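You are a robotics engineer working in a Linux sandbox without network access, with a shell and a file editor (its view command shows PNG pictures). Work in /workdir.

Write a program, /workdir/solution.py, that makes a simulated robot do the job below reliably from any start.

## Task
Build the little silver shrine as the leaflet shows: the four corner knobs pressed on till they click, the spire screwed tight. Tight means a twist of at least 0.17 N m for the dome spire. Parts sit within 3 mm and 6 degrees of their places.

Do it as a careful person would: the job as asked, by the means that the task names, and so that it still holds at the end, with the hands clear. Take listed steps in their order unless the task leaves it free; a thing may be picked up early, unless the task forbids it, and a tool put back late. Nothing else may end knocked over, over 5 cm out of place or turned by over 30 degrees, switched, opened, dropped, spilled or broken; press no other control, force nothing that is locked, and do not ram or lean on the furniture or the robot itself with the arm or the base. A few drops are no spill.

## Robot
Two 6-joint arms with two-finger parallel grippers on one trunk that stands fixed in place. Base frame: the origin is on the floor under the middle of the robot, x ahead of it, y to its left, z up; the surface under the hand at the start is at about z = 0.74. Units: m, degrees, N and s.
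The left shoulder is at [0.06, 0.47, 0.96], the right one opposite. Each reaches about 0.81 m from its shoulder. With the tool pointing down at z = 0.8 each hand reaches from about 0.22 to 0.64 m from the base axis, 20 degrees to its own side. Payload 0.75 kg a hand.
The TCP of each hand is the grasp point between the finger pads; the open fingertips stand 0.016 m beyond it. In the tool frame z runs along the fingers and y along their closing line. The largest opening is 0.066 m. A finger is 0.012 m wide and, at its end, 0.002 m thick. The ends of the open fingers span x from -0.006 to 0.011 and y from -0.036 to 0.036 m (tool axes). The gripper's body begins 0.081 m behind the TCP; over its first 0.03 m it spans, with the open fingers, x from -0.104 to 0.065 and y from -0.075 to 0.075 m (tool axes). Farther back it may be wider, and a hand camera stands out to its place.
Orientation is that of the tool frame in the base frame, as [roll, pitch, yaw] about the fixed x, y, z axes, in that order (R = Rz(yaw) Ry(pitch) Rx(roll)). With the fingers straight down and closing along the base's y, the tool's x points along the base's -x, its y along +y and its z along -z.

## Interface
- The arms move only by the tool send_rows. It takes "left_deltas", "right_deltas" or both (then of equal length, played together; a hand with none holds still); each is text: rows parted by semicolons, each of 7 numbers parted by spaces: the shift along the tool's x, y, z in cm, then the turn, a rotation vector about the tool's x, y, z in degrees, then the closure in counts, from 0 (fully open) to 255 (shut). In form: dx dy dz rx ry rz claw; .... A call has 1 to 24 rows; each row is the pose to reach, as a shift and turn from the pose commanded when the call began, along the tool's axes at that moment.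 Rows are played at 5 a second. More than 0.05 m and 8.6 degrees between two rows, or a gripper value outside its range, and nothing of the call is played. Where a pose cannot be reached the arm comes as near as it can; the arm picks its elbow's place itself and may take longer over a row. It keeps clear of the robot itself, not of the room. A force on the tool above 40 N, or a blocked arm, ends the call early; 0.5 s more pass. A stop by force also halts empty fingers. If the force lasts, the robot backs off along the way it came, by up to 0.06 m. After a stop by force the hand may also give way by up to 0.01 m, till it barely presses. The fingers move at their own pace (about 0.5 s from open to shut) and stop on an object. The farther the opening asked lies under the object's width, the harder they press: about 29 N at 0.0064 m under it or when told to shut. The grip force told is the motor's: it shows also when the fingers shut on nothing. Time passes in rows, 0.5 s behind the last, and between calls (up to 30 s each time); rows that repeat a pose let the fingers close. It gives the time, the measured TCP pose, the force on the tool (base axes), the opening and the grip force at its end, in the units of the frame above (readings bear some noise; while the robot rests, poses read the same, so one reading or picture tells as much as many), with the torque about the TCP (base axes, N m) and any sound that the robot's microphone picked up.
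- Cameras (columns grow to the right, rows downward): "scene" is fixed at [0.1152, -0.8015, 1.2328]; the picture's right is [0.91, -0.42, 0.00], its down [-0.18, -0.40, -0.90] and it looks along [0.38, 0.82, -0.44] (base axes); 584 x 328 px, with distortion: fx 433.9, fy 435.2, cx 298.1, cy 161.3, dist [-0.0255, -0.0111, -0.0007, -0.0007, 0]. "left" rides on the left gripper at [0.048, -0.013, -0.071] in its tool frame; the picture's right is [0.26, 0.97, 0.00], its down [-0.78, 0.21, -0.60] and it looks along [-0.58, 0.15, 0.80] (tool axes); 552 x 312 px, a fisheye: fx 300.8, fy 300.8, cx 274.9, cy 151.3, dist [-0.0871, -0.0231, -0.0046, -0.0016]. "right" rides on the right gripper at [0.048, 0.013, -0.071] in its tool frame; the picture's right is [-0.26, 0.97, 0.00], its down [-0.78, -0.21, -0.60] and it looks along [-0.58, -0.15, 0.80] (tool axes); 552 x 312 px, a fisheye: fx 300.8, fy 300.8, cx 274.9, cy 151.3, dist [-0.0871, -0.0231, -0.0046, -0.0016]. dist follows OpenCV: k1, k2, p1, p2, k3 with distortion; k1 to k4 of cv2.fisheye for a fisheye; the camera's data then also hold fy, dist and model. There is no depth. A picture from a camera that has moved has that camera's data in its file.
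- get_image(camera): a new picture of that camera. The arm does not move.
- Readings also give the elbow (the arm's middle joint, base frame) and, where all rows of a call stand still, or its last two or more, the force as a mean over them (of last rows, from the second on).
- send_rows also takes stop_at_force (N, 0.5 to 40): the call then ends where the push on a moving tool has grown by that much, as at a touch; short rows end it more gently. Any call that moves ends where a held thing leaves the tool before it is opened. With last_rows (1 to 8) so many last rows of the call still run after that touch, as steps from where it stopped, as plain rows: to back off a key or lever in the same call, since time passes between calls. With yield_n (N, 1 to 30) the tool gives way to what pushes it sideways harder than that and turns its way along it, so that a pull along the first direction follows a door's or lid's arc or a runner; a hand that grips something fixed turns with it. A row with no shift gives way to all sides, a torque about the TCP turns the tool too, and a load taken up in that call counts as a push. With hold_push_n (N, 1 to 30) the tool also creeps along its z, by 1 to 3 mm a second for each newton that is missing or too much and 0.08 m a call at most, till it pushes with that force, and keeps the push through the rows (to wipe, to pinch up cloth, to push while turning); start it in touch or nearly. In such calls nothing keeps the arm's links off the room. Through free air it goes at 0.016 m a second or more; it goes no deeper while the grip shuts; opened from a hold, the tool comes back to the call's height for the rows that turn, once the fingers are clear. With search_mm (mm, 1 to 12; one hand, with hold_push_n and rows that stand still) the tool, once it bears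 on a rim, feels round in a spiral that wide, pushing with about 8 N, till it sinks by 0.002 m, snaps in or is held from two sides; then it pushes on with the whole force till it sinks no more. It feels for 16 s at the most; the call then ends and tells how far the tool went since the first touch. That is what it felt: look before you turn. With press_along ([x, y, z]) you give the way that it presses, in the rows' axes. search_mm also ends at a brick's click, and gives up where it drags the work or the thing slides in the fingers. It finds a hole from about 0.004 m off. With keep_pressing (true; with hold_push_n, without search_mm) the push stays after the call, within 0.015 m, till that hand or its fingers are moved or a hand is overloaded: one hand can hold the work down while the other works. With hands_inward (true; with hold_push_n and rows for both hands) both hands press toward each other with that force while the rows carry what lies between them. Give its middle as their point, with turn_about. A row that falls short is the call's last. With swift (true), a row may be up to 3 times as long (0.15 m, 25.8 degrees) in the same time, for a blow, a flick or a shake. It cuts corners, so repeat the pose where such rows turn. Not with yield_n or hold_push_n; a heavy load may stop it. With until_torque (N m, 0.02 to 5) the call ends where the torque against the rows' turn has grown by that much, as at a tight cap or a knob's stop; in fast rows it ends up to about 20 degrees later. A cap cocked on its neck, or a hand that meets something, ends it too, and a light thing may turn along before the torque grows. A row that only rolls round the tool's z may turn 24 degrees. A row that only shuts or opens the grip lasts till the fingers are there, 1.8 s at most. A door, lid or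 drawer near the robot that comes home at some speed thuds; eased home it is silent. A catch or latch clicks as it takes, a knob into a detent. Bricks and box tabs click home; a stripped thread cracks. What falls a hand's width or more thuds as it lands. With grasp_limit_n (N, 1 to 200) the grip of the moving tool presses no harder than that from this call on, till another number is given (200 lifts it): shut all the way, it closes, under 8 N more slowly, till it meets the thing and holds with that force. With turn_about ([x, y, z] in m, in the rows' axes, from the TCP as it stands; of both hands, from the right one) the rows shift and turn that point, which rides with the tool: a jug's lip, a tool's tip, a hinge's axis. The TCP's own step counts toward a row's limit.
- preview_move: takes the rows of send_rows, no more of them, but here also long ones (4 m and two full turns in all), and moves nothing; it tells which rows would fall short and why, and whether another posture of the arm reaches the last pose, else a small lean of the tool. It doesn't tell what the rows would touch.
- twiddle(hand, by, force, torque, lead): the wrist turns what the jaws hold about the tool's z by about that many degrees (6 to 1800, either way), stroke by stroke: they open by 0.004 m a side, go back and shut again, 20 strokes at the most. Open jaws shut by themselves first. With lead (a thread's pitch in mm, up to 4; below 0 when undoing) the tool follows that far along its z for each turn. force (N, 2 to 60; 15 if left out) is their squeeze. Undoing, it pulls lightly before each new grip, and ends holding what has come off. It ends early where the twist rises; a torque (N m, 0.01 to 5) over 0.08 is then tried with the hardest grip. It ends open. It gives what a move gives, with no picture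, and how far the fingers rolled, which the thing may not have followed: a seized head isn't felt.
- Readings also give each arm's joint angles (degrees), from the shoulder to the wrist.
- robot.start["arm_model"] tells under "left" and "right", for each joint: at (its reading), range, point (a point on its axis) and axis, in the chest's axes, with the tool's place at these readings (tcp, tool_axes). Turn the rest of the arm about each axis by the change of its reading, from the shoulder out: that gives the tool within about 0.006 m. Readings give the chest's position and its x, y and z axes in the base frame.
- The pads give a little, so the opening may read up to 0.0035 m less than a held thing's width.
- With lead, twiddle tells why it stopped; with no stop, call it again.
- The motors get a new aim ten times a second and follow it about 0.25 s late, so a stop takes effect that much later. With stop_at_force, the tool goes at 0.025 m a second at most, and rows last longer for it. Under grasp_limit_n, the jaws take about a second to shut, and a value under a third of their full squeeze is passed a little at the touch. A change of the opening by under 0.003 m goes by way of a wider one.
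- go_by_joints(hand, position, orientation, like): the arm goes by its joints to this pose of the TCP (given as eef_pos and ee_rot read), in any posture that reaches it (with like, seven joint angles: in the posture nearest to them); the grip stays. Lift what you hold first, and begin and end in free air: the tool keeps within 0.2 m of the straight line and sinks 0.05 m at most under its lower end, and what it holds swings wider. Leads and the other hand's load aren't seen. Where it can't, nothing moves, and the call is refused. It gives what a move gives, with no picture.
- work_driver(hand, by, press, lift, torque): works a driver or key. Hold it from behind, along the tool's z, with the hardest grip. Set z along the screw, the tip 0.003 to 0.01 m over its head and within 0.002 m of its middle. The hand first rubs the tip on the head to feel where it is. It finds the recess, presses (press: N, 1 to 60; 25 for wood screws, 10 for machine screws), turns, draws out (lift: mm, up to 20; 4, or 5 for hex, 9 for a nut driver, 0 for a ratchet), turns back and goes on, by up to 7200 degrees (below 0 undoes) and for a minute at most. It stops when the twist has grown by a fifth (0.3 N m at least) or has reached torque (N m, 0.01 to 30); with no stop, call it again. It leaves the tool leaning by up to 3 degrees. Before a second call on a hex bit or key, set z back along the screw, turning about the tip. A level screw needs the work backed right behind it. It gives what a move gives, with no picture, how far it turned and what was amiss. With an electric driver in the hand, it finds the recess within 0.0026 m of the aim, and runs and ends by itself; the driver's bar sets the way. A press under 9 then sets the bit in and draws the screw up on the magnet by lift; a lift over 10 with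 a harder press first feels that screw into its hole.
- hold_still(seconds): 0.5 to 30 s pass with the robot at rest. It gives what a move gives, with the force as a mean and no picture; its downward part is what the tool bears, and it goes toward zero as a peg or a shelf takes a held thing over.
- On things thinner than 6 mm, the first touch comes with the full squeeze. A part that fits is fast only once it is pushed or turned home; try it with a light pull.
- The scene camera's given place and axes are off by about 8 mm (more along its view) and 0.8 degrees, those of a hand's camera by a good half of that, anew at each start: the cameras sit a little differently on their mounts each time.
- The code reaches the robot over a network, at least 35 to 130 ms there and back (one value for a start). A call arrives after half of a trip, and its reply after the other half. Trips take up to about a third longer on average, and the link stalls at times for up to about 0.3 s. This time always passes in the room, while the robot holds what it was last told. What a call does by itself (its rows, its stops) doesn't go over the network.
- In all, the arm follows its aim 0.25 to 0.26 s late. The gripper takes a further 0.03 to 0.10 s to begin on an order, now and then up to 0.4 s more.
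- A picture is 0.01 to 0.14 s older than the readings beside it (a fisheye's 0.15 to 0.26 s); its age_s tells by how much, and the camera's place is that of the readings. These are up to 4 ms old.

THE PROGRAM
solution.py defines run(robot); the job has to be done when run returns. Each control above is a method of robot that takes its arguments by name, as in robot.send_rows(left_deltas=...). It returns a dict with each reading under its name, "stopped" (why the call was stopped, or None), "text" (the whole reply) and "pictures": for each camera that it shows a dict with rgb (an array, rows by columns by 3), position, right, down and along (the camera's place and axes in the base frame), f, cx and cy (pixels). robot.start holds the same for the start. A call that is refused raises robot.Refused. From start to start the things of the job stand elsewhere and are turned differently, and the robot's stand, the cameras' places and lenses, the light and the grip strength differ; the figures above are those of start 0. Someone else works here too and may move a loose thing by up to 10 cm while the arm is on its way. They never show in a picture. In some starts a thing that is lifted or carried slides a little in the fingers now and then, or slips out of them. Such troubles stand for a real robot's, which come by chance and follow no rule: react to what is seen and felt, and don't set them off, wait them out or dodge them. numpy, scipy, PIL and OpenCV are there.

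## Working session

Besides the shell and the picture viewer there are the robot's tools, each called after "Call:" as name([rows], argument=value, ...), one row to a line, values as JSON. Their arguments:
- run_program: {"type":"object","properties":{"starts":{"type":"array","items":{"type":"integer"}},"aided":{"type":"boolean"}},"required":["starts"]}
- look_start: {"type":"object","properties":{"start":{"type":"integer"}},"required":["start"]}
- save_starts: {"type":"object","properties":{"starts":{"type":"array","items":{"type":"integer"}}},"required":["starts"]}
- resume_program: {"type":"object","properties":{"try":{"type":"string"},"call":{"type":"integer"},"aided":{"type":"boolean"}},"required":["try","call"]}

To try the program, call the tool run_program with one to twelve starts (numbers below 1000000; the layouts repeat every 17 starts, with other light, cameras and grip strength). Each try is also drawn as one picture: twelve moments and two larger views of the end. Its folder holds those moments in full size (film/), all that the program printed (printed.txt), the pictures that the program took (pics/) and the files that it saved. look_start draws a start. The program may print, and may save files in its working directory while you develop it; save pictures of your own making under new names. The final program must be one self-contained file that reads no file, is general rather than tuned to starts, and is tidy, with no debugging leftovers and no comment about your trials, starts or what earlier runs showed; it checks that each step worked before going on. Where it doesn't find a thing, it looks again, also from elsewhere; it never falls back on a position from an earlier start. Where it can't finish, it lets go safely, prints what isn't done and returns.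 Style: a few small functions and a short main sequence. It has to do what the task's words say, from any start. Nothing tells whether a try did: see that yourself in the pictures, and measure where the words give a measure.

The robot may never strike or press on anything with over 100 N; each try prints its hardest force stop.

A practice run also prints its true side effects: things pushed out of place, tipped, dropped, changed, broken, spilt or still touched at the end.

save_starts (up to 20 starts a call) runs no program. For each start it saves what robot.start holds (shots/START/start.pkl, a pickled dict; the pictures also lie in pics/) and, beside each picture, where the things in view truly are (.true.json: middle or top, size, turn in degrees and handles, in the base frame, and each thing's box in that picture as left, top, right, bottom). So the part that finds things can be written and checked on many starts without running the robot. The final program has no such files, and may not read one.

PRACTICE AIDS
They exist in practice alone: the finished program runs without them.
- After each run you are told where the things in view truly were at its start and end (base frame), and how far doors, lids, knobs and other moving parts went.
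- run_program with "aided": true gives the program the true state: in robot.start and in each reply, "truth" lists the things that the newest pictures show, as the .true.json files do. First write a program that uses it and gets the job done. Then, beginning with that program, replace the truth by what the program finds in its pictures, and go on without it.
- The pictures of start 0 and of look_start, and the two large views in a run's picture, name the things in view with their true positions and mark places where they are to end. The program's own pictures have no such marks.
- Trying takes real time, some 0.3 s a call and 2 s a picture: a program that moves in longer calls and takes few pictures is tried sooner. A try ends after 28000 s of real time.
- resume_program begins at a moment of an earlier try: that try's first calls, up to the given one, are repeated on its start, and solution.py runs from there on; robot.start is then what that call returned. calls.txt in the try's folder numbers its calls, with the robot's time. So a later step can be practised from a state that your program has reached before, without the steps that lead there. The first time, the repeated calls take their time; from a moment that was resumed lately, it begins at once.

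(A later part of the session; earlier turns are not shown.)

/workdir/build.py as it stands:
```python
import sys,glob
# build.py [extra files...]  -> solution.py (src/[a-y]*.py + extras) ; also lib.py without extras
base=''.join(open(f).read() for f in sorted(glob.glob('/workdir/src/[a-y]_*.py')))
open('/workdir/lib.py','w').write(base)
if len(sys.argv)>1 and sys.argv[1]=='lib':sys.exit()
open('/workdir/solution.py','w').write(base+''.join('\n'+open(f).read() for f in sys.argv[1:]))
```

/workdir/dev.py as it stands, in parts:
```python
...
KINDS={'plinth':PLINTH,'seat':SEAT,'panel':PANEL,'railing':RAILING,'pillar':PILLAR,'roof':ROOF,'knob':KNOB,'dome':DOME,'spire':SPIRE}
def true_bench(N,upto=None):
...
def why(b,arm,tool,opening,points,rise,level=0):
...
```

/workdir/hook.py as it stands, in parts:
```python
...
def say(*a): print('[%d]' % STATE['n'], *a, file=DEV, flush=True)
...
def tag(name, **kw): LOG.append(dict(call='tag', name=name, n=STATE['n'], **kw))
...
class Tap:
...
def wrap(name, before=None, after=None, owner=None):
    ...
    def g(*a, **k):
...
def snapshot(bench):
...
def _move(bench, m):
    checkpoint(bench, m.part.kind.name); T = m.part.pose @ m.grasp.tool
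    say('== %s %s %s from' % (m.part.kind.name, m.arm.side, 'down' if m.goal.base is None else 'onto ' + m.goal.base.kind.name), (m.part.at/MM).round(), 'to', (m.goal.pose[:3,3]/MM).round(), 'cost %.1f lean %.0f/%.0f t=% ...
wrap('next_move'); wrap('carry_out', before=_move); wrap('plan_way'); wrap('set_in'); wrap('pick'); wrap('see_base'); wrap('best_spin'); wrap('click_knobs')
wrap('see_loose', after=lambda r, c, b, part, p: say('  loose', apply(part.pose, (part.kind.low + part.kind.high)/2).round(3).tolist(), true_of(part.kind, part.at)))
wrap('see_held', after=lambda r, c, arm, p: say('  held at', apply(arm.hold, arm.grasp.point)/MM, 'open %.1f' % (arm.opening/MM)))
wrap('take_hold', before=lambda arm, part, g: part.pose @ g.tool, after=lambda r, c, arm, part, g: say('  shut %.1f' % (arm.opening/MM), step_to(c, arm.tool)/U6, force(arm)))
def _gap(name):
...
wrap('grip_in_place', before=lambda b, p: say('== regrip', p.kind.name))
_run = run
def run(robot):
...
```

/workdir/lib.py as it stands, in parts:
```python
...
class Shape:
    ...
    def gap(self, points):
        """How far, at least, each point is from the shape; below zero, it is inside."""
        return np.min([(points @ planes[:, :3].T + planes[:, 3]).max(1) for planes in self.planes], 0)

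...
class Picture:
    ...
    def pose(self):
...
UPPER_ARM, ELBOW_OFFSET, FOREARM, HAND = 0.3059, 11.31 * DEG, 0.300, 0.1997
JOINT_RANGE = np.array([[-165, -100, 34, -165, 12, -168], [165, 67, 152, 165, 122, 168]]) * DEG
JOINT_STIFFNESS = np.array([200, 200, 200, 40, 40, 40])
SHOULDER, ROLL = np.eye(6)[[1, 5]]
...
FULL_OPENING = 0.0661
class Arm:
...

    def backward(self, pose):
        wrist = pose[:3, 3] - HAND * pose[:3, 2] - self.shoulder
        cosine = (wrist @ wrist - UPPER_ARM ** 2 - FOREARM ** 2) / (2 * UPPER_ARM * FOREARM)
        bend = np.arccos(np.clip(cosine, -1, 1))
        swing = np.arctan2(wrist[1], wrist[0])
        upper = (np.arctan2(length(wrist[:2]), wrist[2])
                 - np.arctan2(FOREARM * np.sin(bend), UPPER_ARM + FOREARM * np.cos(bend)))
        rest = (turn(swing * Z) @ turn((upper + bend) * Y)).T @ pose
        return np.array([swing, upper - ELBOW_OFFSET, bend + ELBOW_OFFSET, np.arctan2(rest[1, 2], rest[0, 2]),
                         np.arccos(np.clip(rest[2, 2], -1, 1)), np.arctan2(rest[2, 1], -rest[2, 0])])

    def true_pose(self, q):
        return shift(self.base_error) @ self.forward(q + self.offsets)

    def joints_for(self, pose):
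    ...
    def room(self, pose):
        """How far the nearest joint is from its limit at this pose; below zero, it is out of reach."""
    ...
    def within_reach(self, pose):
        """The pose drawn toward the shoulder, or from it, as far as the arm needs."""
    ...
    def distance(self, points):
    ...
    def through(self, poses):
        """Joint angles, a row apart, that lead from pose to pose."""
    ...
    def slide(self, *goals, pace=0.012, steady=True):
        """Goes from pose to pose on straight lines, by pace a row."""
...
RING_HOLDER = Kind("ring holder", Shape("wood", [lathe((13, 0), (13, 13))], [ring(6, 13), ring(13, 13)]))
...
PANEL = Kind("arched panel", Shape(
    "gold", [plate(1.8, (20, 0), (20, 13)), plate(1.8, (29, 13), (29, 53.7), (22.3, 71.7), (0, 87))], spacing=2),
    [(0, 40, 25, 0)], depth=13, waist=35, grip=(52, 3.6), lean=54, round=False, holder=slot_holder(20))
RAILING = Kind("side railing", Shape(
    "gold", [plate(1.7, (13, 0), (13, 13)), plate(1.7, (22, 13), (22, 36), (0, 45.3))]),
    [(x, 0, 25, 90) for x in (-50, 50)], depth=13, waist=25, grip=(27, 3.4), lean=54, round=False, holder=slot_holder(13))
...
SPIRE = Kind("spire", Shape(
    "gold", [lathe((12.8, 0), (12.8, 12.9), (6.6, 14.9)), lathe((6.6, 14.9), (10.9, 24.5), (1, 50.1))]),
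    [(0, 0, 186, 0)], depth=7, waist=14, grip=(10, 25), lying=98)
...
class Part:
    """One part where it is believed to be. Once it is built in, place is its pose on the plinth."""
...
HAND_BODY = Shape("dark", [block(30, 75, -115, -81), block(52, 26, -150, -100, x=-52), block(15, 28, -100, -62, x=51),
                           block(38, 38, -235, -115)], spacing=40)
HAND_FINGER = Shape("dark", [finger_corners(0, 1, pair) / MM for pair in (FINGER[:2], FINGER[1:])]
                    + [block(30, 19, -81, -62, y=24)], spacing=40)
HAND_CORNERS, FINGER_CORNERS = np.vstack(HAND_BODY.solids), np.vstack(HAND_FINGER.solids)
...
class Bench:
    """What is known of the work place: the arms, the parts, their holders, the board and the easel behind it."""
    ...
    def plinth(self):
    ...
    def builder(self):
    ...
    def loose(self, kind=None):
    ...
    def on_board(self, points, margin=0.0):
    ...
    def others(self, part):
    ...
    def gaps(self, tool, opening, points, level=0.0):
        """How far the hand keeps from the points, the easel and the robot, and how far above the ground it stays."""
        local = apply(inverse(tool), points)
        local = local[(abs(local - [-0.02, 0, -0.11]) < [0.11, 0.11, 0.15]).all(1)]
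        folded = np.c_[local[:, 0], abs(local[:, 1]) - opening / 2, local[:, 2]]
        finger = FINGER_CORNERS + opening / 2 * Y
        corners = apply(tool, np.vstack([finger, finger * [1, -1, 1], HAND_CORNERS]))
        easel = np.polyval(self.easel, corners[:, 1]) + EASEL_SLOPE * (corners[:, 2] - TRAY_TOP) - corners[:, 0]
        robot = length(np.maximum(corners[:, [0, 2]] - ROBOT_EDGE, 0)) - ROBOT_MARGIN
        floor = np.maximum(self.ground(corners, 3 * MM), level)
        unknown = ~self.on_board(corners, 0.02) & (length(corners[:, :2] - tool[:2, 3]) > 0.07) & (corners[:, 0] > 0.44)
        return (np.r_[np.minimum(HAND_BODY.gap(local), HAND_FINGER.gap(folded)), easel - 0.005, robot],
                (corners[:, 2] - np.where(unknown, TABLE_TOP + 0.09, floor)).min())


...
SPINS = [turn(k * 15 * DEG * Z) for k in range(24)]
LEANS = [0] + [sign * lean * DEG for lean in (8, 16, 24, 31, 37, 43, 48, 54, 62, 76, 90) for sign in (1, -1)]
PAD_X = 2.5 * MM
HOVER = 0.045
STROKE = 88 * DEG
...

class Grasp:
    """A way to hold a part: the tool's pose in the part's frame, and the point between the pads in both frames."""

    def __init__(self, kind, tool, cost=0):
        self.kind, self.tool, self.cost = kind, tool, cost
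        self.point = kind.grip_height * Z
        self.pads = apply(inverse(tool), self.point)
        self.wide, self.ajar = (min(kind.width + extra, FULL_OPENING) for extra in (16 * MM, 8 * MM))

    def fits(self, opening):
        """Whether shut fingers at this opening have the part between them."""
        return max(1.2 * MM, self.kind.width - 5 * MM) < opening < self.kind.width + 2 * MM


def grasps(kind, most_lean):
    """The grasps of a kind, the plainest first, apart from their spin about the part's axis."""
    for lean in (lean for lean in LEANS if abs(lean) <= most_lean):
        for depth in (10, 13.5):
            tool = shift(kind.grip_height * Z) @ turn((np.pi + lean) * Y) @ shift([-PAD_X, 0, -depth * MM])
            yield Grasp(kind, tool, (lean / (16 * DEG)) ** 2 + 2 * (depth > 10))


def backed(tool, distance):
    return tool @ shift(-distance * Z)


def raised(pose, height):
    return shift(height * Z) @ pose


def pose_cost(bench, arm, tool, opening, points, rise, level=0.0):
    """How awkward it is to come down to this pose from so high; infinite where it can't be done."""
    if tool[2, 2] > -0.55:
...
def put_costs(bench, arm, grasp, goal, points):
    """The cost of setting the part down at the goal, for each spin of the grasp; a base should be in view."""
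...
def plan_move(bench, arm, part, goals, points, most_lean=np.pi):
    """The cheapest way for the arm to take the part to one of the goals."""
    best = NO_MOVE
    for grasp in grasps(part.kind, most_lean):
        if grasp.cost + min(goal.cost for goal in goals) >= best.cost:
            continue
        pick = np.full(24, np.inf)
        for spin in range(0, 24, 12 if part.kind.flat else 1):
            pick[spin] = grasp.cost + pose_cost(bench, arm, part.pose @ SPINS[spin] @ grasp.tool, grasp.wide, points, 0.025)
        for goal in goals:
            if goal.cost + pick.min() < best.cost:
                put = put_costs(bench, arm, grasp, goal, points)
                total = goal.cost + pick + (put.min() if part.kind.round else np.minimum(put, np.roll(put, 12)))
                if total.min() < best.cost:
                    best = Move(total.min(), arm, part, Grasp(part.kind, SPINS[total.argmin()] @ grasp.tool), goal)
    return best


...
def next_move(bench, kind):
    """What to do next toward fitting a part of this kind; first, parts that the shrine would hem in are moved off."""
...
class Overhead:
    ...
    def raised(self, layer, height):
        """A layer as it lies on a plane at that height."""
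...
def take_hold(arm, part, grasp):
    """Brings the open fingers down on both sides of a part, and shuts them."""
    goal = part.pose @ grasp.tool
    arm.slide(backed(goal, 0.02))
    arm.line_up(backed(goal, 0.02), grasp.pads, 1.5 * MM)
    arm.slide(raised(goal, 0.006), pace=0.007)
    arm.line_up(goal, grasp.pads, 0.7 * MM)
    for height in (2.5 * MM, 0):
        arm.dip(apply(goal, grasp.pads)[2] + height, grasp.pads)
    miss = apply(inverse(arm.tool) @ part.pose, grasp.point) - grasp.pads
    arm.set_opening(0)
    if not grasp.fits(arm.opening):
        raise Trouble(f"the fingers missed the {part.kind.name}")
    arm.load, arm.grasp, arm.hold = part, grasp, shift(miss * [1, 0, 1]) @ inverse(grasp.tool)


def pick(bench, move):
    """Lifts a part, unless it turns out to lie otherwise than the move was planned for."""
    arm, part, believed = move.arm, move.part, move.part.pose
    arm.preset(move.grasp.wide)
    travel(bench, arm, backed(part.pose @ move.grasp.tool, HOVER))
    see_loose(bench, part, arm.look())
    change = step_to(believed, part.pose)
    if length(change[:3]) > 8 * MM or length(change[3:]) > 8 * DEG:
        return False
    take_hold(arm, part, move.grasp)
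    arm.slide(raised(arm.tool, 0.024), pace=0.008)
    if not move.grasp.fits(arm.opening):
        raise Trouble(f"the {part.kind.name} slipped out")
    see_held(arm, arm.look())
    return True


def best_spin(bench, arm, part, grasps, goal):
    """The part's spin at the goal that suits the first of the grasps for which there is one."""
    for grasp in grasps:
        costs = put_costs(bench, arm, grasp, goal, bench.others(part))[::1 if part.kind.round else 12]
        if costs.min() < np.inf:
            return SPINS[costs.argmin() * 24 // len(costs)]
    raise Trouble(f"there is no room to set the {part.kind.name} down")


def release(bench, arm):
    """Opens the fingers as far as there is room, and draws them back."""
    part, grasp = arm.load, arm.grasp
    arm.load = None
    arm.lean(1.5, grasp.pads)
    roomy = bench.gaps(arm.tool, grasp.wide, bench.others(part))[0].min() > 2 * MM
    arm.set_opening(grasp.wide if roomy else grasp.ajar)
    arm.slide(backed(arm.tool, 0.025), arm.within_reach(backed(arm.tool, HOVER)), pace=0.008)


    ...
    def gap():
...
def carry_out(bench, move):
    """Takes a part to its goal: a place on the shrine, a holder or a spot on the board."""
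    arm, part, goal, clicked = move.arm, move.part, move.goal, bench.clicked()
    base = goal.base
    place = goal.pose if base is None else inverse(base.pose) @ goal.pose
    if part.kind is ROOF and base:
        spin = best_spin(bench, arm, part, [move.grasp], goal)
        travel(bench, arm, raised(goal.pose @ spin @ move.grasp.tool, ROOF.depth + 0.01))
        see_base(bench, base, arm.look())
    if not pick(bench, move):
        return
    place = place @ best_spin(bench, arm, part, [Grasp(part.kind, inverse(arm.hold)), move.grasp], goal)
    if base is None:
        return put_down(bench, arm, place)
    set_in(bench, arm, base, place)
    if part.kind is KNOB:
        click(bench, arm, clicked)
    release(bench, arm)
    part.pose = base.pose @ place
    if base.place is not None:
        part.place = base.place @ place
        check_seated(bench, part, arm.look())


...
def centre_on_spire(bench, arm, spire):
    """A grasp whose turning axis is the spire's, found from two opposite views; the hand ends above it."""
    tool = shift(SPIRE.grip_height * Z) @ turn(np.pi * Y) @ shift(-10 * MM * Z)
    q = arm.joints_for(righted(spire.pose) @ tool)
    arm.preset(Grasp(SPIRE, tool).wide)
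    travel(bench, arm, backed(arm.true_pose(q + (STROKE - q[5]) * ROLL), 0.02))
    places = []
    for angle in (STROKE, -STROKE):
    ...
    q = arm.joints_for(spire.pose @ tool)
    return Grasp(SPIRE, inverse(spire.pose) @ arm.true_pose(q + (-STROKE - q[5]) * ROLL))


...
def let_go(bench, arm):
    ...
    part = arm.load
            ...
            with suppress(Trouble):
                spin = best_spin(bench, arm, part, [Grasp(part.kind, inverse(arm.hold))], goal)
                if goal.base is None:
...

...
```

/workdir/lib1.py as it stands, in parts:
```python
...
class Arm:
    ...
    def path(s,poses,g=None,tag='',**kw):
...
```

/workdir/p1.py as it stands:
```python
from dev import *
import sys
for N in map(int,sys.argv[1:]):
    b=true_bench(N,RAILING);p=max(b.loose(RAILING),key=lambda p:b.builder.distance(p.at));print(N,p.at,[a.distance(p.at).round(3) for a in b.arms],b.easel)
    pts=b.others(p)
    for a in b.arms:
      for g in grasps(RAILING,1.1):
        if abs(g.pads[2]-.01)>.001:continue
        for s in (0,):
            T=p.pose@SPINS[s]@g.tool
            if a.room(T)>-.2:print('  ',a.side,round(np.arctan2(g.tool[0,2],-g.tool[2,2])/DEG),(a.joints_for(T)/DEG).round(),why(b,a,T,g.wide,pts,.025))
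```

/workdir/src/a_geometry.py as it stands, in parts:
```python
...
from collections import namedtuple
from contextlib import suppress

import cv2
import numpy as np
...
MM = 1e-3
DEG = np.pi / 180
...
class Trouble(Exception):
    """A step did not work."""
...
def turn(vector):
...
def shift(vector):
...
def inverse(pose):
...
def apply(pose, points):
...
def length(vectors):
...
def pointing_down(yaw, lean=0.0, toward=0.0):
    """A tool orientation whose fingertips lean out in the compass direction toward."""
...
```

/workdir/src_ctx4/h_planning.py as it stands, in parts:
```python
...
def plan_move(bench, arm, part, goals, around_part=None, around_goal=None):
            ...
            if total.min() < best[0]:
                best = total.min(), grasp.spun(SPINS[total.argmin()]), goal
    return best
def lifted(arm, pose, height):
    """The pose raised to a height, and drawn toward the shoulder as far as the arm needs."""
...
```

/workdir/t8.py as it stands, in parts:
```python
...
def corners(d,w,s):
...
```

```bash
cd /workdir && export OMP_NUM_THREADS=1; sed -i 's/for s in (0,):/for s in (0,12):/; s/if a.room(T)>-.2/if a.room(T)>-.3/' p1.py; python3 p1.py 2; python3 -c "
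import pickle
s=pickle.load(open('shots/0/start.pkl','rb'));print(s['arm_model']['right']['range'],s['arm_model']['right']['at'])"; grep -n "JOINT_RANGE =" -r src_ctx4; grep -n "def room" -A6 src_ctx4/d_arm.py; cat k10.py k11.py
```

```text
2 [ 0.59 -0.04  0.75] [np.float64(0.686), np.float64(0.732)] [0.   0.67]
   right -43 [ 29.  77.  18.  41.  66. 108.] tilt 43 room -16 -14 -2 gap 6.3(easel 34 robot 335) h -6.1 cost inf
   right -48 [28. 74. 28. 49. 61. 99.] tilt 48 room -7 -5 -0 gap 5.8(easel 30 robot 335) h -13.8 cost inf
   right 48 [ 28.  74.  26.  48.  62. -79.] tilt 48 room -8 -7 -0 gap 5.6(easel 32 robot 335) h -10.0 cost inf
   right -54 [26. 73. 33. 58. 59. 91.] tilt 54 room -6 -2 -0 gap 6.5(easel 25 robot 335) h -23.3 cost inf
   right 54 [ 27.  73.  32.  57.  59. -88.] tilt 54 room -6 -2 -0 gap 4.8(easel 27 robot 335) h -19.3 cost inf
   right -62 [25. 73. 36. 69. 59. 81.] tilt 62 room -6 -3 -2 gap 6.8(easel 19 robot 335) h -36.5 cost inf
   right 62 [ 25.  73.  36.  69.  59. -98.] tilt 62 room -6 -3 -1 gap 5.8(easel 21 robot 335) h -32.1 cost inf
[[-175.0, 175.0], [-104.0, 70.0], [0.0, 0.0], [2.0, 178.0], [-175.0, 175.0], [-105.0, 126.0], [-175.0, 175.0]] [9.04, 1.14, 0.0, 85.63, 0.05, 93.84, 8.92]
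src_ctx4/d_arm.py:5:JOINT_RANGE = np.array([[-165, -100, 34, -165, 12, -168], [165, 67, 172, 165, 122, 168]]) * DEG
47:    def room(self, pose):
48-        """How far the nearest joint is from its limit at this pose; below zero, it is out of reach."""
49-        q = self.joints_for(pose)
50-        return min((q - JOINT_RANGE[0]).min(), (JOINT_RANGE[1] - q).min())
51-
52-    def note(self, reply):
53-        self.reply = reply
from k1 import *
D=sum(([d for d in rows_of('009_start%d'%s) if d['h']=='right'] for s in(5,8,9,10,11)),[])
for j in(0,3,4,5):
    print('joint',j);out=[]
    for p,d in zip(D,D[1:]):
        if abs(d['daim'][1])<.02*DEG and .02*DEG<abs(d['daim'][j])<1.2*DEG and d['nr']<=3:
            s=np.sign(d['daim'][j]);out.append(np.array([s*(-(p['lag'][j])),s*d['daim'][j],s*d['dq'][j],-s*d['lag'][j],s*p['dq'][j],s*DEG,d['n']*DEG])/DEG)
    out=np.array(out)
    if len(out)<5:continue
    print(len(out),'moved: lag after pct',np.percentile(out[out[:,2]>.05,3],[5,25,50,75,95]),'stuck: lag',np.percentile(out[out[:,2]<.03,3],[5,25,50,75,95]) if (out[:,2]<.03).any() else '')
    if j==4:
        print('lagbefore daim dq lagafter prevdq sign n');print(out[20:60])
from k1 import *
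A=fake('right')
for s in(5,7,8,9,10,11,13,16):
    D=[d for d in rows_of('009_start%d'%s) if d['h']=='right'];res={1:[],-1:[]};pairs=[];r2={1:[],-1:[]}
    for d in D:
        lev=-jac(A,d['q'])[2];sag=.35+3.4*(lev[1]-lev[2])+1.5*lev[2];w=np.sign(d['dq'][1]);d['res']=None
        if abs(d['dq'][1])>.3*DEG and w==np.sign(d['daim'][1]) and d['nr'] in range(2,8) and abs(d['W'][2])<7:
            d['res']=(w,d['lag'][1]/DEG-sag*(1-.82*w));res[w].append(d['res'][1])
        if abs(d['dq'][2])>.3*DEG and np.sign(d['dq'][2])==np.sign(d['daim'][2]) and d['nr'] in range(2,8) and abs(d['W'][2])<7:r2[np.sign(d['dq'][2])].append(d['lag'][2]/DEG)
    pairs=np.array([(p['res'][1],d['res'][1]) for p,d in zip(D,D[1:]) if p['res'] and d['res'] and p['res'][0]==d['res'][0]==1])
    f=lambda v:np.percentile(v,[15,50,85])
    print(s,'down',f(res[1]),'up',f(res[-1]),'diff',f(pairs[:,1]-pairs[:,0]),'j2+',f(r2[1]),'j2-',f(r2[-1]))
```

```bash
cd /workdir && export OMP_NUM_THREADS=1; cat > p2.py <<'EOF'
from dev import *
for N in range(17):
    b=true_bench(N,RAILING);p=max(b.loose(RAILING),key=lambda p:b.builder.distance(p.at));print(N,(p.at*1000).round(),'yaw plinth',round(np.arctan2(b.plinth.pose[1,0],b.plinth.pose[0,0])/DEG),[a.distance(p.at).round(3) for a in b.arms])
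b=true_bench(2,RAILING);p=max(b.loose(RAILING),key=lambda p:b.builder.distance(p.at));a=b.arms[0]
for gx,gz in((0,27),(10,27),(12,31),(0,35)):
  for tilt in(0,3,6,10):
    out=[]
    for lean in (31,37,43,48,54,62):
        T=shift(p.at+[0,-gx*MM,gz*MM])@turn(-tilt*DEG*Y)@turn(lean*DEG*X)@pointing_down(np.pi/2)@shift([-PAD_X,0,-10*MM])
        q=a.joints_for(T)/DEG;out.append('%d:(%.0f,%.0f)'%(lean,q[1],q[2]))
    print(gx,gz,tilt,' '.join(out),T[:3,2])
EOF
python3 p2.py
```

```text
0 [590. -35. 753.] yaw plinth 116 [np.float64(0.686), np.float64(0.732)]
1 [540. -85. 753.] yaw plinth 165 [np.float64(0.615), np.float64(0.734)]
2 [590. -35. 753.] yaw plinth -90 [np.float64(0.686), np.float64(0.732)]
3 [590. -35. 753.] yaw plinth -90 [np.float64(0.685), np.float64(0.732)]
4 [540. -85. 753.] yaw plinth -90 [np.float64(0.615), np.float64(0.734)]
5 [540. -35. 753.] yaw plinth 2 [np.float64(0.648), np.float64(0.697)]
6 [640. -35. 753.] yaw plinth -173 [np.float64(0.725), np.float64(0.769)]
7 [590. -85. 753.] yaw plinth 12 [np.float64(0.655), np.float64(0.767)]
8 [540. -35. 753.] yaw plinth -90 [np.float64(0.648), np.float64(0.697)]
9 [540. -35. 753.] yaw plinth -169 [np.float64(0.648), np.float64(0.697)]
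10 [540. -35. 753.] yaw plinth 102 [np.float64(0.648), np.float64(0.697)]
11 [540. -35. 753.] yaw plinth -173 [np.float64(0.648), np.float64(0.697)]
12 [590. -35. 753.] yaw plinth -13 [np.float64(0.686), np.float64(0.732)]
13 [540. -35. 753.] yaw plinth 86 [np.float64(0.648), np.float64(0.697)]
14 [590. -85. 753.] yaw plinth -78 [np.float64(0.655), np.float64(0.767)]
15 [590. -85. 753.] yaw plinth 13 [np.float64(0.655), np.float64(0.767)]
16 [590. -85. 753.] yaw plinth 136 [np.float64(0.655), np.float64(0.768)]
0 27 0 31:(78,11) 37:(79,11) 43:(80,11) 48:(74,26) 54:(73,32) 62:(73,36) [ 0.    0.88 -0.47]
0 27 3 31:(78,11) 37:(79,11) 43:(72,28) 48:(70,34) 54:(70,38) 62:(71,40) [ 0.02  0.88 -0.47]
0 27 6 31:(78,11) 37:(70,28) 43:(68,36) 48:(68,39) 54:(68,42) 62:(70,43) [ 0.05  0.88 -0.47]
0 27 10 31:(68,31) 37:(66,38) 43:(65,43) 48:(65,45) 54:(66,47) 62:(68,47) [ 0.08  0.88 -0.46]
10 27 0 31:(78,11) 37:(79,11) 43:(73,25) 48:(71,32) 54:(71,36) 62:(72,40) [ 0.    0.88 -0.47]
10 27 3 31:(78,11) 37:(72,25) 43:(69,34) 48:(68,38) 54:(68,41) 62:(70,43) [ 0.02  0.88 -0.47]
10 27 6 31:(72,23) 37:(68,34) 43:(66,40) 48:(66,43) 54:(67,45) 62:(68,46) [ 0.05  0.88 -0.47]
10 27 10 31:(66,36) 37:(64,42) 43:(63,46) 48:(63,48) 54:(64,50) 62:(67,50) [ 0.08  0.88 -0.46]
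12 31 0 31:(77,11) 37:(78,11) 43:(72,26) 48:(70,33) 54:(70,37) 62:(71,41) [ 0.    0.88 -0.47]
12 31 3 31:(77,11) 37:(71,26) 43:(68,35) 48:(67,39) 54:(68,42) 62:(69,44) [ 0.02  0.88 -0.47]
12 31 6 31:(70,25) 37:(67,35) 43:(65,40) 48:(65,44) 54:(66,46) 62:(68,47) [ 0.05  0.88 -0.47]
12 31 10 31:(65,37) 37:(63,43) 43:(62,47) 48:(63,49) 54:(64,50) 62:(66,51) [ 0.08  0.88 -0.46]
0 35 0 31:(77,11) 37:(78,11) 43:(79,11) 48:(73,27) 54:(72,33) 62:(72,37) [ 0.    0.88 -0.47]
0 35 3 31:(77,11) 37:(78,11) 43:(71,28) 48:(69,34) 54:(69,38) 62:(70,41) [ 0.02  0.88 -0.47]
0 35 6 31:(77,11) 37:(70,28) 43:(67,36) 48:(67,40) 54:(67,42) 62:(69,44) [ 0.05  0.88 -0.47]
0 35 10 31:(68,31) 37:(65,38) 43:(64,43) 48:(64,46) 54:(65,47) 62:(67,48) [ 0.08  0.88 -0.46]
```

```bash
cd /workdir && cat > ed.py <<'EOF'
import os;os.chdir('/workdir')
def sub(f,a,b,n=1):
    f=f if '.' in f else [os.path.join('src',x) for x in os.listdir('src') if x.startswith(f+'_')][0]
    s=open(f).read();assert a in s,(f,a);open(f,'w').write(s.replace(a,b) if n==0 else s.replace(a,b,n))
def between(f,a,b,new):
    f=f if '.' in f else [os.path.join('src',x) for x in os.listdir('src') if x.startswith(f+'_')][0]
    s=open(f).read();i=s.index(a);j=s.index(b,i+1) if b else len(s);open(f,'w').write(s[:i]+new+s[j:])
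EOF
python3 - <<'EOF'
from ed import *
between('h','class Grasp:','def backed','''class Grasp:
    """A way to hold a part: the tool's pose in the part's frame, and the point between the pads in the tool's.

    For more reach the fingers may come at a plate askew (entry); it lies flat between them once it is lifted.
    """

    def __init__(self, kind, tool, pads, skew=0.0, cost=0.0):
        self.kind, self.tool, self.pads, self.skew, self.cost = kind, tool, pads, skew, cost
        self.point = apply(tool, pads)
        self.entry = tool @ shift(pads) @ turn(skew * X) @ shift(-pads)
        self.wide, self.ajar = (min(kind.width + extra, FULL_OPENING) for extra in (16 * MM, 8 * MM))

    def spun(self, spin):
        return Grasp(self.kind, spin @ self.tool, self.pads, self.skew)

    def fits(self, opening):
        """Whether shut fingers at this opening have the part between them."""
        return max(1.2 * MM, self.kind.width - 5 * MM) < opening < self.kind.width + 2 * MM + 0.025 * abs(self.skew)


def grasps(kind, most_lean):
    """The grasps of a kind, the plainest first, apart from their spin about the part's axis."""
    for skew in SKEWS if kind.flat else [0]:
        for lean in (lean for lean in LEANS if abs(lean) <= min(most_lean, 54 * DEG if kind.flat else np.pi)):
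            point = np.array([12 * MM * np.sin(lean) * kind.flat, 0, kind.grip_height])
            for depth in (10, 13.5):
                pads = np.array([PAD_X, 0, depth * MM])
                yield Grasp(kind, shift(point) @ turn((np.pi + lean) * Y) @ shift(-pads), pads, skew,
                            (lean / (16 * DEG)) ** 2 + abs(skew) / DEG + 2 * (depth > 10))


''')
sub('h','PAD_X =','SKEWS = [0] + [sign * skew * DEG for skew in (3, 6, 10, 14, 18, 22, 26) for sign in (1, -1)]\nPAD_X =')
sub('h','part.pose @ SPINS[spin] @ grasp.tool, grasp.wide','part.pose @ SPINS[spin] @ grasp.entry, grasp.wide')
sub('h','Grasp(part.kind, SPINS[total.argmin()] @ grasp.tool)','grasp.spun(SPINS[total.argmin()])')
sub('d','[165, 67, 152','[165, 68, 152')
sub('g','''        unknown = ~self.on_board(corners, 0.02) & (length(corners[:, :2] - tool[:2, 3]) > 0.07) & (corners[:, 0] > 0.44)
''','''        aside = (corners[:, 1] < self.board[0, 1] - 0.02) | (corners[:, 1] > self.board[1, 1] + 0.02)
        unknown = aside & (corners[:, 0] > 0.44) & (length(corners[:, :2] - tool[:2, 3]) > 0.07)
''')
sub('k','''    goal = part.pose @ grasp.tool
    arm.slide(backed''','''    goal = part.pose @ grasp.entry
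    arm.slide(backed''')
sub('k','backed(part.pose @ move.grasp.tool, HOVER)','backed(part.pose @ move.grasp.entry, HOVER)')
between('k','def best_spin','def release','''def best_spin(bench, arm, part, grasp, goal):
    """The part's handiest spin at the goal, as it sits in the fingers or else as it was meant to."""
    for held in [Grasp(part.kind, inverse(arm.hold), grasp.pads)] * (arm.load is part) + [grasp]:
        costs = put_costs(bench, arm, held, goal, bench.others(part))[::1 if part.kind.round else 12]
        if costs.min() < np.inf:
            return SPINS[costs.argmin() * 24 // len(costs)]
    raise Trouble(f"there is no room to set the {part.kind.name} down")


''' if 0 else '''def best_spin(bench, arm, part, grasp, goal):
    """The part's handiest spin at the goal, as it sits in the fingers or else as it was meant to."""
    for tool in (inverse(arm.hold), grasp.tool) if arm.load else (grasp.tool,):
        costs = put_costs(bench, arm, Grasp(part.kind, tool, grasp.pads), goal, bench.others(part))
        costs = costs if part.kind.round else costs[::12]
        if costs.min() < np.inf:
            return SPINS[costs.argmin() * 24 // len(costs)]
    raise Trouble(f"there is no room to set the {part.kind.name} down")


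''')
sub('k','best_spin(bench, arm, part, [move.grasp], goal)','best_spin(bench, arm, part, move.grasp, goal)')
sub('k','best_spin(bench, arm, part, [Grasp(part.kind, inverse(arm.hold)), move.grasp], goal)','best_spin(bench, arm, part, move.grasp, goal)')
sub('l','best_spin(bench, arm, part, [Grasp(part.kind, inverse(arm.hold))], goal)','best_spin(bench, arm, part, arm.grasp, goal)')
sub('k','''    tool = shift(SPIRE.grip_height * Z) @ turn(np.pi * Y) @ shift(-10 * MM * Z)
''','''    pads = 10 * MM * Z
    tool = shift(SPIRE.grip_height * Z) @ turn(np.pi * Y) @ shift(-pads)
''')
sub('k','Grasp(SPIRE, tool).wide','Grasp(SPIRE, tool, pads).wide')
sub('k','(-STROKE - q[5]) * ROLL))','(-STROKE - q[5]) * ROLL), pads)')
sub('hook.py',"part.pose @ g.tool, after","part.pose @ g.entry, after")
sub('hook.py',"'cost %.1f lean %.0f/%.0f t=%.0f cpu %.0f' % (m.cost,","'cost %.1f skew %.0f lean %.0f/%.0f t=%.0f cpu %.0f' % (m.cost, m.grasp.skew/DEG,")
EOF
export OMP_NUM_THREADS=1; python3 build.py hook.py; cat > p3.py <<'EOF'
from dev import *
import cProfile,pstats
for N in (0,2,6,7,4,9):
    b=true_bench(N,RAILING);p=min(b.loose(RAILING),key=lambda p:b.builder.distance(p.at));m=next_move(b,RAILING)
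    m.part.place=inverse(b.plinth.pose)@m.goal.pose;m.part.pose=m.goal.pose;t=time.time()
    try:m=next_move(b,RAILING);print(N,m.cost,m.grasp.skew/DEG,np.arccos(-m.grasp.tool[2,2])/DEG,m.grasp.point,m.goal.base.kind.name,m.arm.joints_for(m.part.pose@m.grasp.entry)/DEG,time.time()-t)
    except Trouble as e:print(N,e)
b=true_bench(8,SPIRE)
cProfile.run('next_move(b,SPIRE)','/tmp/prof');pstats.Stats('/tmp/prof').sort_stats('cumtime').print_stats(18)
EOF
python3 p3.py | cut -c1-150
```

```text
0 4.275025531334564 0.0 0.0 [0.   0.   0.03] plinth [  9.56  45.18  69.86   0.    63.96 -80.44] 0.5889163017272949
2 4.345624442330269 0.0 0.0 [0.   0.   0.03] plinth [  9.54  45.13  69.94   0.    63.93 -80.46] 0.5112133026123047
6 400.4958753415237 26.0 31.000000000000004 [ 0.01 -0.    0.03] slot holder [ 34.33  65.84  38.15  13.04  36.76 -56.11] 8.698293924331665
7 4.444686276782315 0.0 0.0 [0.   0.   0.03] plinth [  4.13  43.95  72.23   0.    62.82 -85.87] 0.9637951850891113
4 4.37173372288823 0.0 0.0 [0.   0.   0.03] plinth [  4.57  35.43  88.78   0.    54.78 -85.43] 1.4175488948822021
9 4.528075657428655 0.0 0.0 [0.   0.   0.03] plinth [ 10.53  36.5   86.76   0.    55.75 -79.47] 1.1421351432800293
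Mon Dec 21 19:37:29 2026    /tmp/prof

         1794530 function calls (1785268 primitive calls) in 20.211 seconds

   Ordered by: cumulative time
   List reduced from 168 to 18 due to restriction <18>

   ncalls  tottime  percall  cumtime  percall filename:lineno(function)
        1    0.000    0.000   20.211   20.211 {built-in method builtins.exec}
        1    0.000    0.000   20.211   20.211 <string>:1(<module>)
        1    0.000    0.000   20.211   20.211 /workdir/lib.py:976(next_move)
       13    0.078    0.006   19.778    1.521 /workdir/lib.py:887(plan_move)
        1    0.000    0.000   19.680   19.680 /workdir/lib.py:963(plan_relay)
     6336    0.345    0.000   19.454    0.003 /workdir/lib.py:860(pose_cost)
       11    0.000    0.000   15.107    1.373 /workdir/lib.py:912(plan_fitting)
       10    0.000    0.000   14.581    1.458 /workdir/lib.py:919(effort)
     3232    2.198    0.001   11.179    0.003 /workdir/lib.py:790(gaps)
       88    0.083    0.001    8.604    0.098 /workdir/lib.py:875(put_costs)
    20768    0.357    0.000    6.833    0.000 /workdir/lib.py:407(joints_for)
    20768    2.303    0.000    6.118    0.000 /workdir/lib.py:393(backward)
    18144    0.182    0.000    6.065    0.000 /workdir/lib.py:419(room)
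28073/18811    0.028    0.000    4.698    0.000 {built-in method builtins.min}
        3    0.000    0.000    4.674    1.558 /workdir/lib.py:971(<genexpr>)
     6464    1.562    0.000    4.233    0.001 /workdir/lib.py:141(gap)
   111415    3.902    0.000    3.902    0.000 {method 'reduce' of 'numpy.ufunc' objects}
    22633    0.066    0.000    2.200    0.000 {method 'max' of 'numpy.ndarray' objects}
```

```bash
cd /workdir && python3 - <<'EOF'
from ed import *
sub('h','abs(skew) / DEG +','2 * abs(skew) / DEG +')
between('d','    def backward(self, pose):','    def true_pose','''    def backward(self, pose):
        x, y, z = (pose[:3, 3] - HAND * pose[:3, 2] - self.shoulder).tolist()
        cosine = (x * x + y * y + z * z - UPPER_ARM ** 2 - FOREARM ** 2) / (2 * UPPER_ARM * FOREARM)
        swing, bend = atan2(y, x), acos(max(-1, min(1, cosine)))
        upper = atan2(hypot(x, y), z) - atan2(FOREARM * sin(bend), UPPER_ARM + FOREARM * cos(bend))
        out, pitch = np.array([cos(swing), sin(swing), 0]), upper + bend
        rest = np.array([cos(pitch) * out - sin(pitch) * Z, [-out[1], out[0], 0], sin(pitch) * out + cos(pitch) * Z]) @ pose[:3, :3]
        return np.array([swing, upper - ELBOW_OFFSET, bend + ELBOW_OFFSET, atan2(rest[1, 2], rest[0, 2]),
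                         acos(max(-1, min(1, rest[2, 2]))), atan2(rest[2, 1], -rest[2, 0])])

''')
sub('a','from contextlib import suppress\n','from contextlib import suppress\nfrom math import acos, atan2, cos, hypot, sin\n')
sub('g','''        local = apply(inverse(tool), points)
        local = local[(abs(local - [-0.02, 0, -0.11]) < [0.11, 0.11, 0.15]).all(1)]
        folded = np.c_[local[:, 0], abs(local[:, 1]) - opening / 2, local[:, 2]]
        finger = FINGER_CORNERS + opening / 2 * Y
        corners = apply(tool, np.vstack([finger, finger * [1, -1, 1], HAND_CORNERS]))
''','''        finger = FINGER_CORNERS + opening / 2 * Y
        corners = apply(tool, np.vstack([finger, finger * [1, -1, 1], HAND_CORNERS]))
        for axis in (2, 0, 1):
            points = points[abs(points[:, axis] - (corners[:, axis].min() + corners[:, axis].max()) / 2) < np.ptp(corners[:, axis]) / 2 + 0.025]
        local = apply(inverse(tool), points)
        folded = np.c_[local[:, 0], abs(local[:, 1]) - opening / 2, local[:, 2]]
        local, folded = local[local[:, 2] < -0.035], folded[(abs(folded[:, :2] - [0, 0.02]) < 0.055).all(1)]
''' if 0 else '''        finger = FINGER_CORNERS + opening / 2 * Y
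        corners = apply(tool, np.vstack([finger, finger * [1, -1, 1], HAND_CORNERS]))
        local = apply(inverse(tool), points[points[:, 2] > corners[:, 2].min() - 0.025])
        folded = np.c_[local[:, 0], abs(local[:, 1]) - opening / 2, local[:, 2]]
        body, fingers = local[local[:, 2] < -0.035], folded[(abs(local[:, 0]) < 0.055) & (folded[:, 1] < 0.07)]
''')
sub('g','np.r_[np.minimum(HAND_BODY.gap(local), HAND_FINGER.gap(folded)), easel - 0.005, robot]','np.r_[HAND_BODY.gap(body), HAND_FINGER.gap(fingers), easel - 0.005, robot]')
sub('b','np.min([(points @ planes[:, :3].T + planes[:, 3]).max(1) for planes in self.planes], 0)','np.min([(planes[:, :3] @ points.T + planes[:, 3:]).max(0) for planes in self.planes], 0)')
EOF
export OMP_NUM_THREADS=1; python3 build.py hook.py; python3 p3.py | cut -c1-150 | head -24; (python3 dry.py 5 &  python3 dry.py 9; wait); tail -12 /tmp/d5/dev.txt /tmp/d9/dev.txt
```

```text
0 4.275025531334564 0.0 0.0 [0.   0.   0.03] plinth [  9.56  45.18  69.86   0.    63.96 -80.44] 0.3418574333190918
2 4.345624442330269 0.0 0.0 [0.   0.   0.03] plinth [  9.54  45.13  69.94   0.    63.93 -80.46] 0.35753345489501953
6 426.4958753415237 26.0 31.000000000000004 [ 0.01 -0.    0.03] slot holder [ 34.33  65.84  38.15  13.04  36.76 -56.11] 5.395368576049805
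7 4.444686276782315 0.0 0.0 [0.   0.   0.03] plinth [  4.13  43.95  72.23   0.    62.82 -85.87] 0.37395310401916504
4 4.37173372288823 0.0 0.0 [0.   0.   0.03] plinth [  4.57  35.43  88.78   0.    54.78 -85.43] 0.5077149868011475
9 4.528075657428655 0.0 0.0 [0.   0.   0.03] plinth [ 10.53  36.5   86.76   0.    55.75 -79.47] 0.4395167827606201
Mon Dec 21 19:38:40 2026    /tmp/prof

         1571170 function calls (1548360 primitive calls) in 18.738 seconds

   Ordered by: cumulative time
   List reduced from 173 to 18 due to restriction <18>

   ncalls  tottime  percall  cumtime  percall filename:lineno(function)
        1    0.000    0.000   18.738   18.738 {built-in method builtins.exec}
        1    0.000    0.000   18.738   18.738 <string>:1(<module>)
        1    0.000    0.000   18.738   18.738 /workdir/lib.py:976(next_move)
        1    0.000    0.000   18.469   18.469 /workdir/lib.py:963(plan_relay)
       13    0.128    0.010   18.148    1.396 /workdir/lib.py:887(plan_move)
     6336    0.486    0.000   17.608    0.003 /workdir/lib.py:860(pose_cost)
       11    0.000    0.000   15.334    1.394 /workdir/lib.py:912(plan_fitting)
       10    0.000    0.000   15.068    1.507 /workdir/lib.py:919(effort)
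     3232    4.037    0.001   12.265    0.004 /workdir/lib.py:790(gaps)
       88    0.113    0.001    5.785    0.066 /workdir/lib.py:875(put_costs)
Trouble: the right arm has no clear way
cpu 49 calls 238 t 501.1999999999978
Trouble: the right arm has no clear way
cpu 50 calls 295 t 608.3000000000004second stock
second stock
tail: option used in invalid context -- 1
```

```bash
cd /workdir && export OMP_NUM_THREADS=1; for n in 5 9; do tail -n 12 /tmp/d$n/dev.txt | cut -c1-170; done; cat > p4.py <<'EOF'
from dev import *
b=true_bench(6,RAILING);p=max(b.loose(RAILING),key=lambda p:b.builder.distance(p.at));a=b.arms[0];pts=b.others(p);print(b.easel)
for g in grasps(RAILING,1):
    if g.pads[2]>.011:continue
    for s in(0,12):
        T=p.pose@SPINS[s]@g.entry
        if a.room(T)>-.03:print(s,round(g.skew/DEG),round(np.arctan2(g.tool[0,2],-g.tool[2,2])/DEG),(a.joints_for(T)/DEG).round(),why(b,a,T,g.wide,pts,.025))
EOF
python3 p4.py
```

```text
[217]     dip [-0.47 -0.46  5.03] [-0.86  0.95  0.  ] [ 0.3 -0.4 -0.5]
[218]     slide [-0.47 -0.46 -2.  ] [-0.86  0.95  0.  ] [ 0.3 -0.4 -0.5]
[219]     lean [-1.39 -1.27 -8.48] [-1.35  1.52  0.  ] [ 0.3 -0.4 -0.5]
[219]   sink True
[222]   seated [0.436, -0.135, 0.894]  
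[222] == corner knob right onto roof from [ 263. -235.  752.] to [ 439. -209.  881.] cost 10.7 skew 0 lean 8/8 t=469 cpu 4
[229]   shut 15.0 [ 0.26 -0.2   0.01 -0.12 -0.01 -0.05] [ 0.3 -0.4 -0.5]
[230]   held at [ 2.57 -0.   13.51] open 15.0
[230] !! in plan_way Trouble('the right arm has no clear way')
[230] LET GO
[232]   held at [ 2.57 -0.   13.51] open 15.0
[238] END t=501
[272]     slide [-0.19 -0.18 14.19] [-1.03  1.05  0.  ] [-0.8 -1.3  0.4]
[273]     slide [-0.19 -0.18  4.19] [-1.03  1.05  0.  ] [-0.8 -1.3  0.4]
[274]     lean [-0.9  -0.88 -3.12] [-1.59  1.62  0.  ] [-0.8 -1.3  0.4]
[274]   sink True
[277]   seated [0.442, -0.096, 0.915]  
[277] == spire right onto roof from [274. -96. 752.] to [442. -96. 938.] cost 2.6 skew 0 lean 0/0 t=572 cpu 2
[285]   shut 24.0 [ 0.01  0.04  0.   -0.05  0.03 -0.  ] [-0.8 -1.3  0.4]
[286]   held at [ 2.5  0.  13.5] open 24.0
[286] !! in plan_way Trouble('the right arm has no clear way')
[286] LET GO
[289]   held at [ 2.5  0.  13.5] open 24.0
[295] END t=608
[0.  0.7]
12 18 43 [ 30.  69.  35.  38.  42. -75.] tilt 46 room -1 1 6 gap -5.6(easel 53 robot 350) h 16.9 cost inf
12 18 48 [ 28.  68.  39.  49.  39. -84.] tilt 50 room -0 3 7 gap -8.9(easel 52 robot 350) h 17.1 cost inf
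12 18 54 [ 27.  68.  43.  62.  38. -95.] tilt 56 room 0 3 6 gap -12.5(easel 47 robot 350) h 11.3 cost inf
0 -18 -43 [ 29.  69.  36.  39.  41. 104.] tilt 46 room -1 2 6 gap -2.0(easel 54 robot 350) h 17.8 cost inf
0 -18 -48 [28. 68. 40. 50. 38. 95.] tilt 50 room -0 3 7 gap -9.7(easel 50 robot 350) h 13.0 cost inf
0 -18 -54 [27. 68. 44. 63. 38. 84.] tilt 56 room -0 3 6 gap -13.1(easel 45 robot 350) h -1.9 cost inf
12 22 37 [ 32.  68.  36.  26.  38. -66.] tilt 42 room 0 3 8 gap -1.4(easel 54 robot 344) h 16.2 cost inf
12 22 43 [ 31.  66.  43.  40.  34. -77.] tilt 47 room 2 5 9 gap -7.2(easel 53 robot 342) h 16.4 cost inf
12 22 48 [ 29.  65.  46.  52.  32. -88.] tilt 52 room 3 6 9 gap -12.2(easel 53 robot 339) h 16.7 cost inf
12 22 54 [  28.   65.   49.   68.   31. -101.] tilt 57 room 3 6 9 gap -20.6(easel 53 robot 336) h 9.2 cost inf
0 -22 -37 [ 32.  67.  38.  27.  38. 113.] tilt 42 room 1 4 8 gap -7.2(easel 54 robot 344) h 17.0 cost inf
0 -22 -43 [ 30.  66.  44.  41.  33. 102.] tilt 47 room 2 5 9 gap -9.3(easel 54 robot 341) h 17.3 cost inf
0 -22 -48 [29. 65. 47. 54. 31. 91.] tilt 52 room 3 6 9 gap -14.6(easel 54 robot 338) h 10.1 cost inf
0 -22 -54 [28. 65. 50. 69. 31. 78.] tilt 57 room 3 6 8 gap -22.3(easel 53 robot 335) h -4.4 cost inf
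12 26 31 [ 34.  67.  36.  13.  37. -56.] tilt 40 room 1 2 8 gap 1.6(easel 54 robot 334) h 15.6 cost inf
12 26 37 [ 33.  65.  43.  25.  31. -65.] tilt 44 room 3 6 10 gap -3.2(easel 54 robot 330) h 15.8 cost inf
12 26 43 [ 32.  63.  48.  41.  26. -79.] tilt 49 room 5 7 11 gap -8.5(easel 54 robot 326) h 16.0 cost inf
12 26 48 [ 31.  63.  52.  57.  25. -92.] tilt 53 room 5 8 11 gap -15.7(easel 54 robot 323) h 15.4 cost inf
12 26 54 [  29.   63.   54.   75.   26. -108.] tilt 58 room 5 8 10 gap -24.8(easel 53 robot 321) h 7.0 cost inf
0 -26 -31 [ 34.  66.  38.  14.  36. 123.] tilt 40 room 2 4 9 gap -14.3(easel 54 robot 333) h 16.3 cost inf
0 -26 -37 [ 33.  64.  45.  26.  30. 113.] tilt 44 room 4 6 10 gap -16.9(easel 54 robot 329) h 16.5 cost inf
0 -26 -43 [ 31.  63.  49.  42.  26. 100.] tilt 49 room 5 8 11 gap -18.8(easel 54 robot 326) h 16.9 cost inf
0 -26 -48 [30. 63. 52. 58. 25. 86.] tilt 53 room 5 8 11 gap -19.5(easel 54 robot 323) h 6.9 cost inf
0 -26 -54 [29. 64. 55. 76. 26. 70.] tilt 58 room 4 8 10 gap -28.2(easel 54 robot 320) h -7.2 cost inf
```

```bash
cd /workdir && export OMP_NUM_THREADS=1; python3 - <<'EOF'
from ed import *
sub('hook.py',"wrap('plan_way'); ","")
sub('hook.py',"_run = run","""_plan_way = plan_way
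def plan_way(bench, arm, goal):
    try: return _plan_way(bench, arm, goal)
    except Trouble:
        say('!! no way'); tag('noway', state=snapshot(bench), side=arm.side, q=arm.q, hold=arm.hold, load=arm.load and bench.parts.index(arm.load), goal=goal, opening=arm.opening); raise
def restore(bench, st):
    bench.parts = [Part(KINDS[n.split()[-1]], np.array(p), None if pl is None else np.array(pl)) for n, p, pl in st['parts']]
    bench.holders = [Part([PANEL.holder, RAILING.holder, RING_HOLDER][k], np.array(p)) for k, p in st['holders']]
    bench.board, bench.easel, bench.surveys = np.array(st['board']), np.array(st['easel']), st['surveys']; bench.unparked = [a for a in bench.arms if a.side in st['unparked']]
    for a, (sh, off, be, mo, claw, aim, sounds) in zip(bench.arms, st['arms']):
        a.shoulder, a.offsets, a.base_error, a.mount, a.claw, a.aim, a.sounds = np.array(sh), np.array(off), np.array(be), np.array(mo), claw, None if aim is None else np.array(aim), sounds
_run = run""")
open('dev.py','a').write('''
_h=open('/workdir/hook.py').read();exec(_h[_h.index('def restore'):_h.index('_run = run')])
def bench_at(st,N=0):
    class R: pass
    R.start=pickle.load(open(f'/workdir/shots/{N%17}/start.pkl','rb'));b=Bench(R);restore(b,st);return b
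''')
EOF
python3 build.py hook.py; (python3 dry.py 5 &  python3 dry.py 9; wait); cat > p5.py <<'EOF'
from dev import *
import sys
L=pickle.load(open(sys.argv[1]+'/log.pkl','rb'));t=[l for l in L if l.get('name')=='noway'][0];bench=b=bench_at(t['state']);arm=a=b.arms[t['side']=='left']
a.q,a.hold,a.opening=t['q'],t['hold'],t['opening'];a.load=load=None if t['load'] is None else b.parts[t['load']];goal=t['goal'];points=b.others(load)
def clearance(tool):
    gaps,height=b.gaps(tool,a.opening,points);g=1
    if load:
        local=apply(inverse(tool@a.hold),points);g=np.maximum(load.kind.low-local,local-load.kind.high).max(1).min()
    return np.array([gaps.min(),g,height])/MM
print(a.q/DEG,a.joints_for(goal)/DEG,clearance(a.tool),clearance(goal))
for height in (.9,.96,1.02,1.08):
    stops=[a.within_reach(raised(end,max(0,height-end[2,3]))) for end in (a.tool,goal)];way=a.through(stops+[goal]);print(height,[round(a.room(s)/DEG) for s in stops])
    print('   ',' | '.join('%s %s'%((a.true_pose(q)[:3,3]/MM).round(),clearance(a.true_pose(q)).round()) for q in way if clearance(a.true_pose(q)).min()<20))
EOF
python3 p5.py /tmp/d5; python3 p5.py /tmp/d9
```

```text
Trouble: the right arm has no clear way
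cpu 50 calls 295 t 608.3000000000004
Trouble: the right arm has no clear way
cpu 49 calls 238 t 501.1999999999978
[ 47.67   9.08 135.84   4.22  26.47 162.07] [ 38.47  20.38  84.22  -8.26  73.37 -96.24] [ 9.56 23.45 30.43] [ 36.62  21.57 170.93]
0.9 [4, 48]
    [ 264. -236.  831.] [16. 43. 63.] | [ 286. -229.  908.] [ 31.  19. 139.] | [ 291. -227.  910.] [ 25.  15. 141.] | [ 296. -225.  911.] [ 20.  11. 142.] | [ 301. -223.  913.] [ 18.  12. 144.] | [ 306. -222.  914.] [ 19.  13. 145.] | [ 311. -220.  916.] [ 19.  13. 147.] | [ 316. -219.  917.] [ 18.  14. 148.] | [ 321. -217.  918.] [ 17.  11. 149.] | [ 327. -216.  919.] [ 15.   9. 150.] | [ 332. -215.  921.] [ 15.   9. 152.] | [ 337. -214.  922.] [ 15.   9. 153.] | [ 342. -213.  923.] [ 16.   9. 154.] | [ 347. -212.  924.] [ 17.   9. 155.] | [ 352. -211.  925.] [ 17.   9. 157.] | [ 357. -210.  926.] [ 18.   9. 158.] | [ 362. -209.  927.] [ 17.   9. 159.] | [ 367. -208.  928.] [ 16.  11. 159.] | [ 372. -208.  929.] [ 17.  11. 160.] | [ 377. -207.  930.] [ 17.  11. 161.] | [ 382. -207.  931.] [ 16.  11. 162.] | [ 387. -206.  932.] [ 15.  12. 163.] | [ 392. -206.  933.] [ 14.  12. 164.] | [ 397. -206.  934.] [ 14.  13. 165.] | [ 402. -205.  935.] [ 15.  14. 166.] | [ 407. -205.  935.] [ 16.  15. 166.] | [ 412. -205.  936.] [ 18.  16. 167.] | [ 417. -205.  937.] [ 21.  17. 168.] | [ 421. -206.  937.] [ 25.  18. 169.] | [ 426. -206.  938.] [ 28.  19. 169.] | [ 431. -206.  938.] [ 32.  20. 170.]
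0.96 [3, 45]
    [ 266. -233.  828.] [12. 43. 60.]
1.02 [3, 34]
    [ 267. -231.  826.] [ 9. 44. 58.] | [ 272. -225.  856.] [18. 44. 88.]
1.08 [2, 22]
    [ 269. -229.  824.] [ 8. 43. 56.] | [ 276. -221.  852.] [15. 40. 84.] | [ 280. -215.  882.] [ 20.  35. 114.]
[  60.52   28.55  100.3     0.     50.21 -105.48] [44.4  39.44 41.19 -0.   98.38  3.4 ] [23.1  23.98 31.49] [226.6   26.22 225.5 ]
0.9 [49, 7]
    [359. -74. 946.] [ 23.  16. 178.] | [389. -76. 963.] [ 27.  19. 195.] | [399. -78. 968.] [ 24.  17. 200.] | [409. -80. 973.] [ 23.  16. 205.] | [418. -83. 979.] [ 19.  12. 211.] | [427. -86. 984.] [ 24.  16. 216.]
0.96 [46, 7]
    [274. -91. 830.] [20. 55. 62.]
1.02 [35, 2]
    [276. -88. 834.] [18. 58. 66.]
1.08 [23, 3]
    [277. -85. 831.] [17. 56. 63.]second stock
second stock
```

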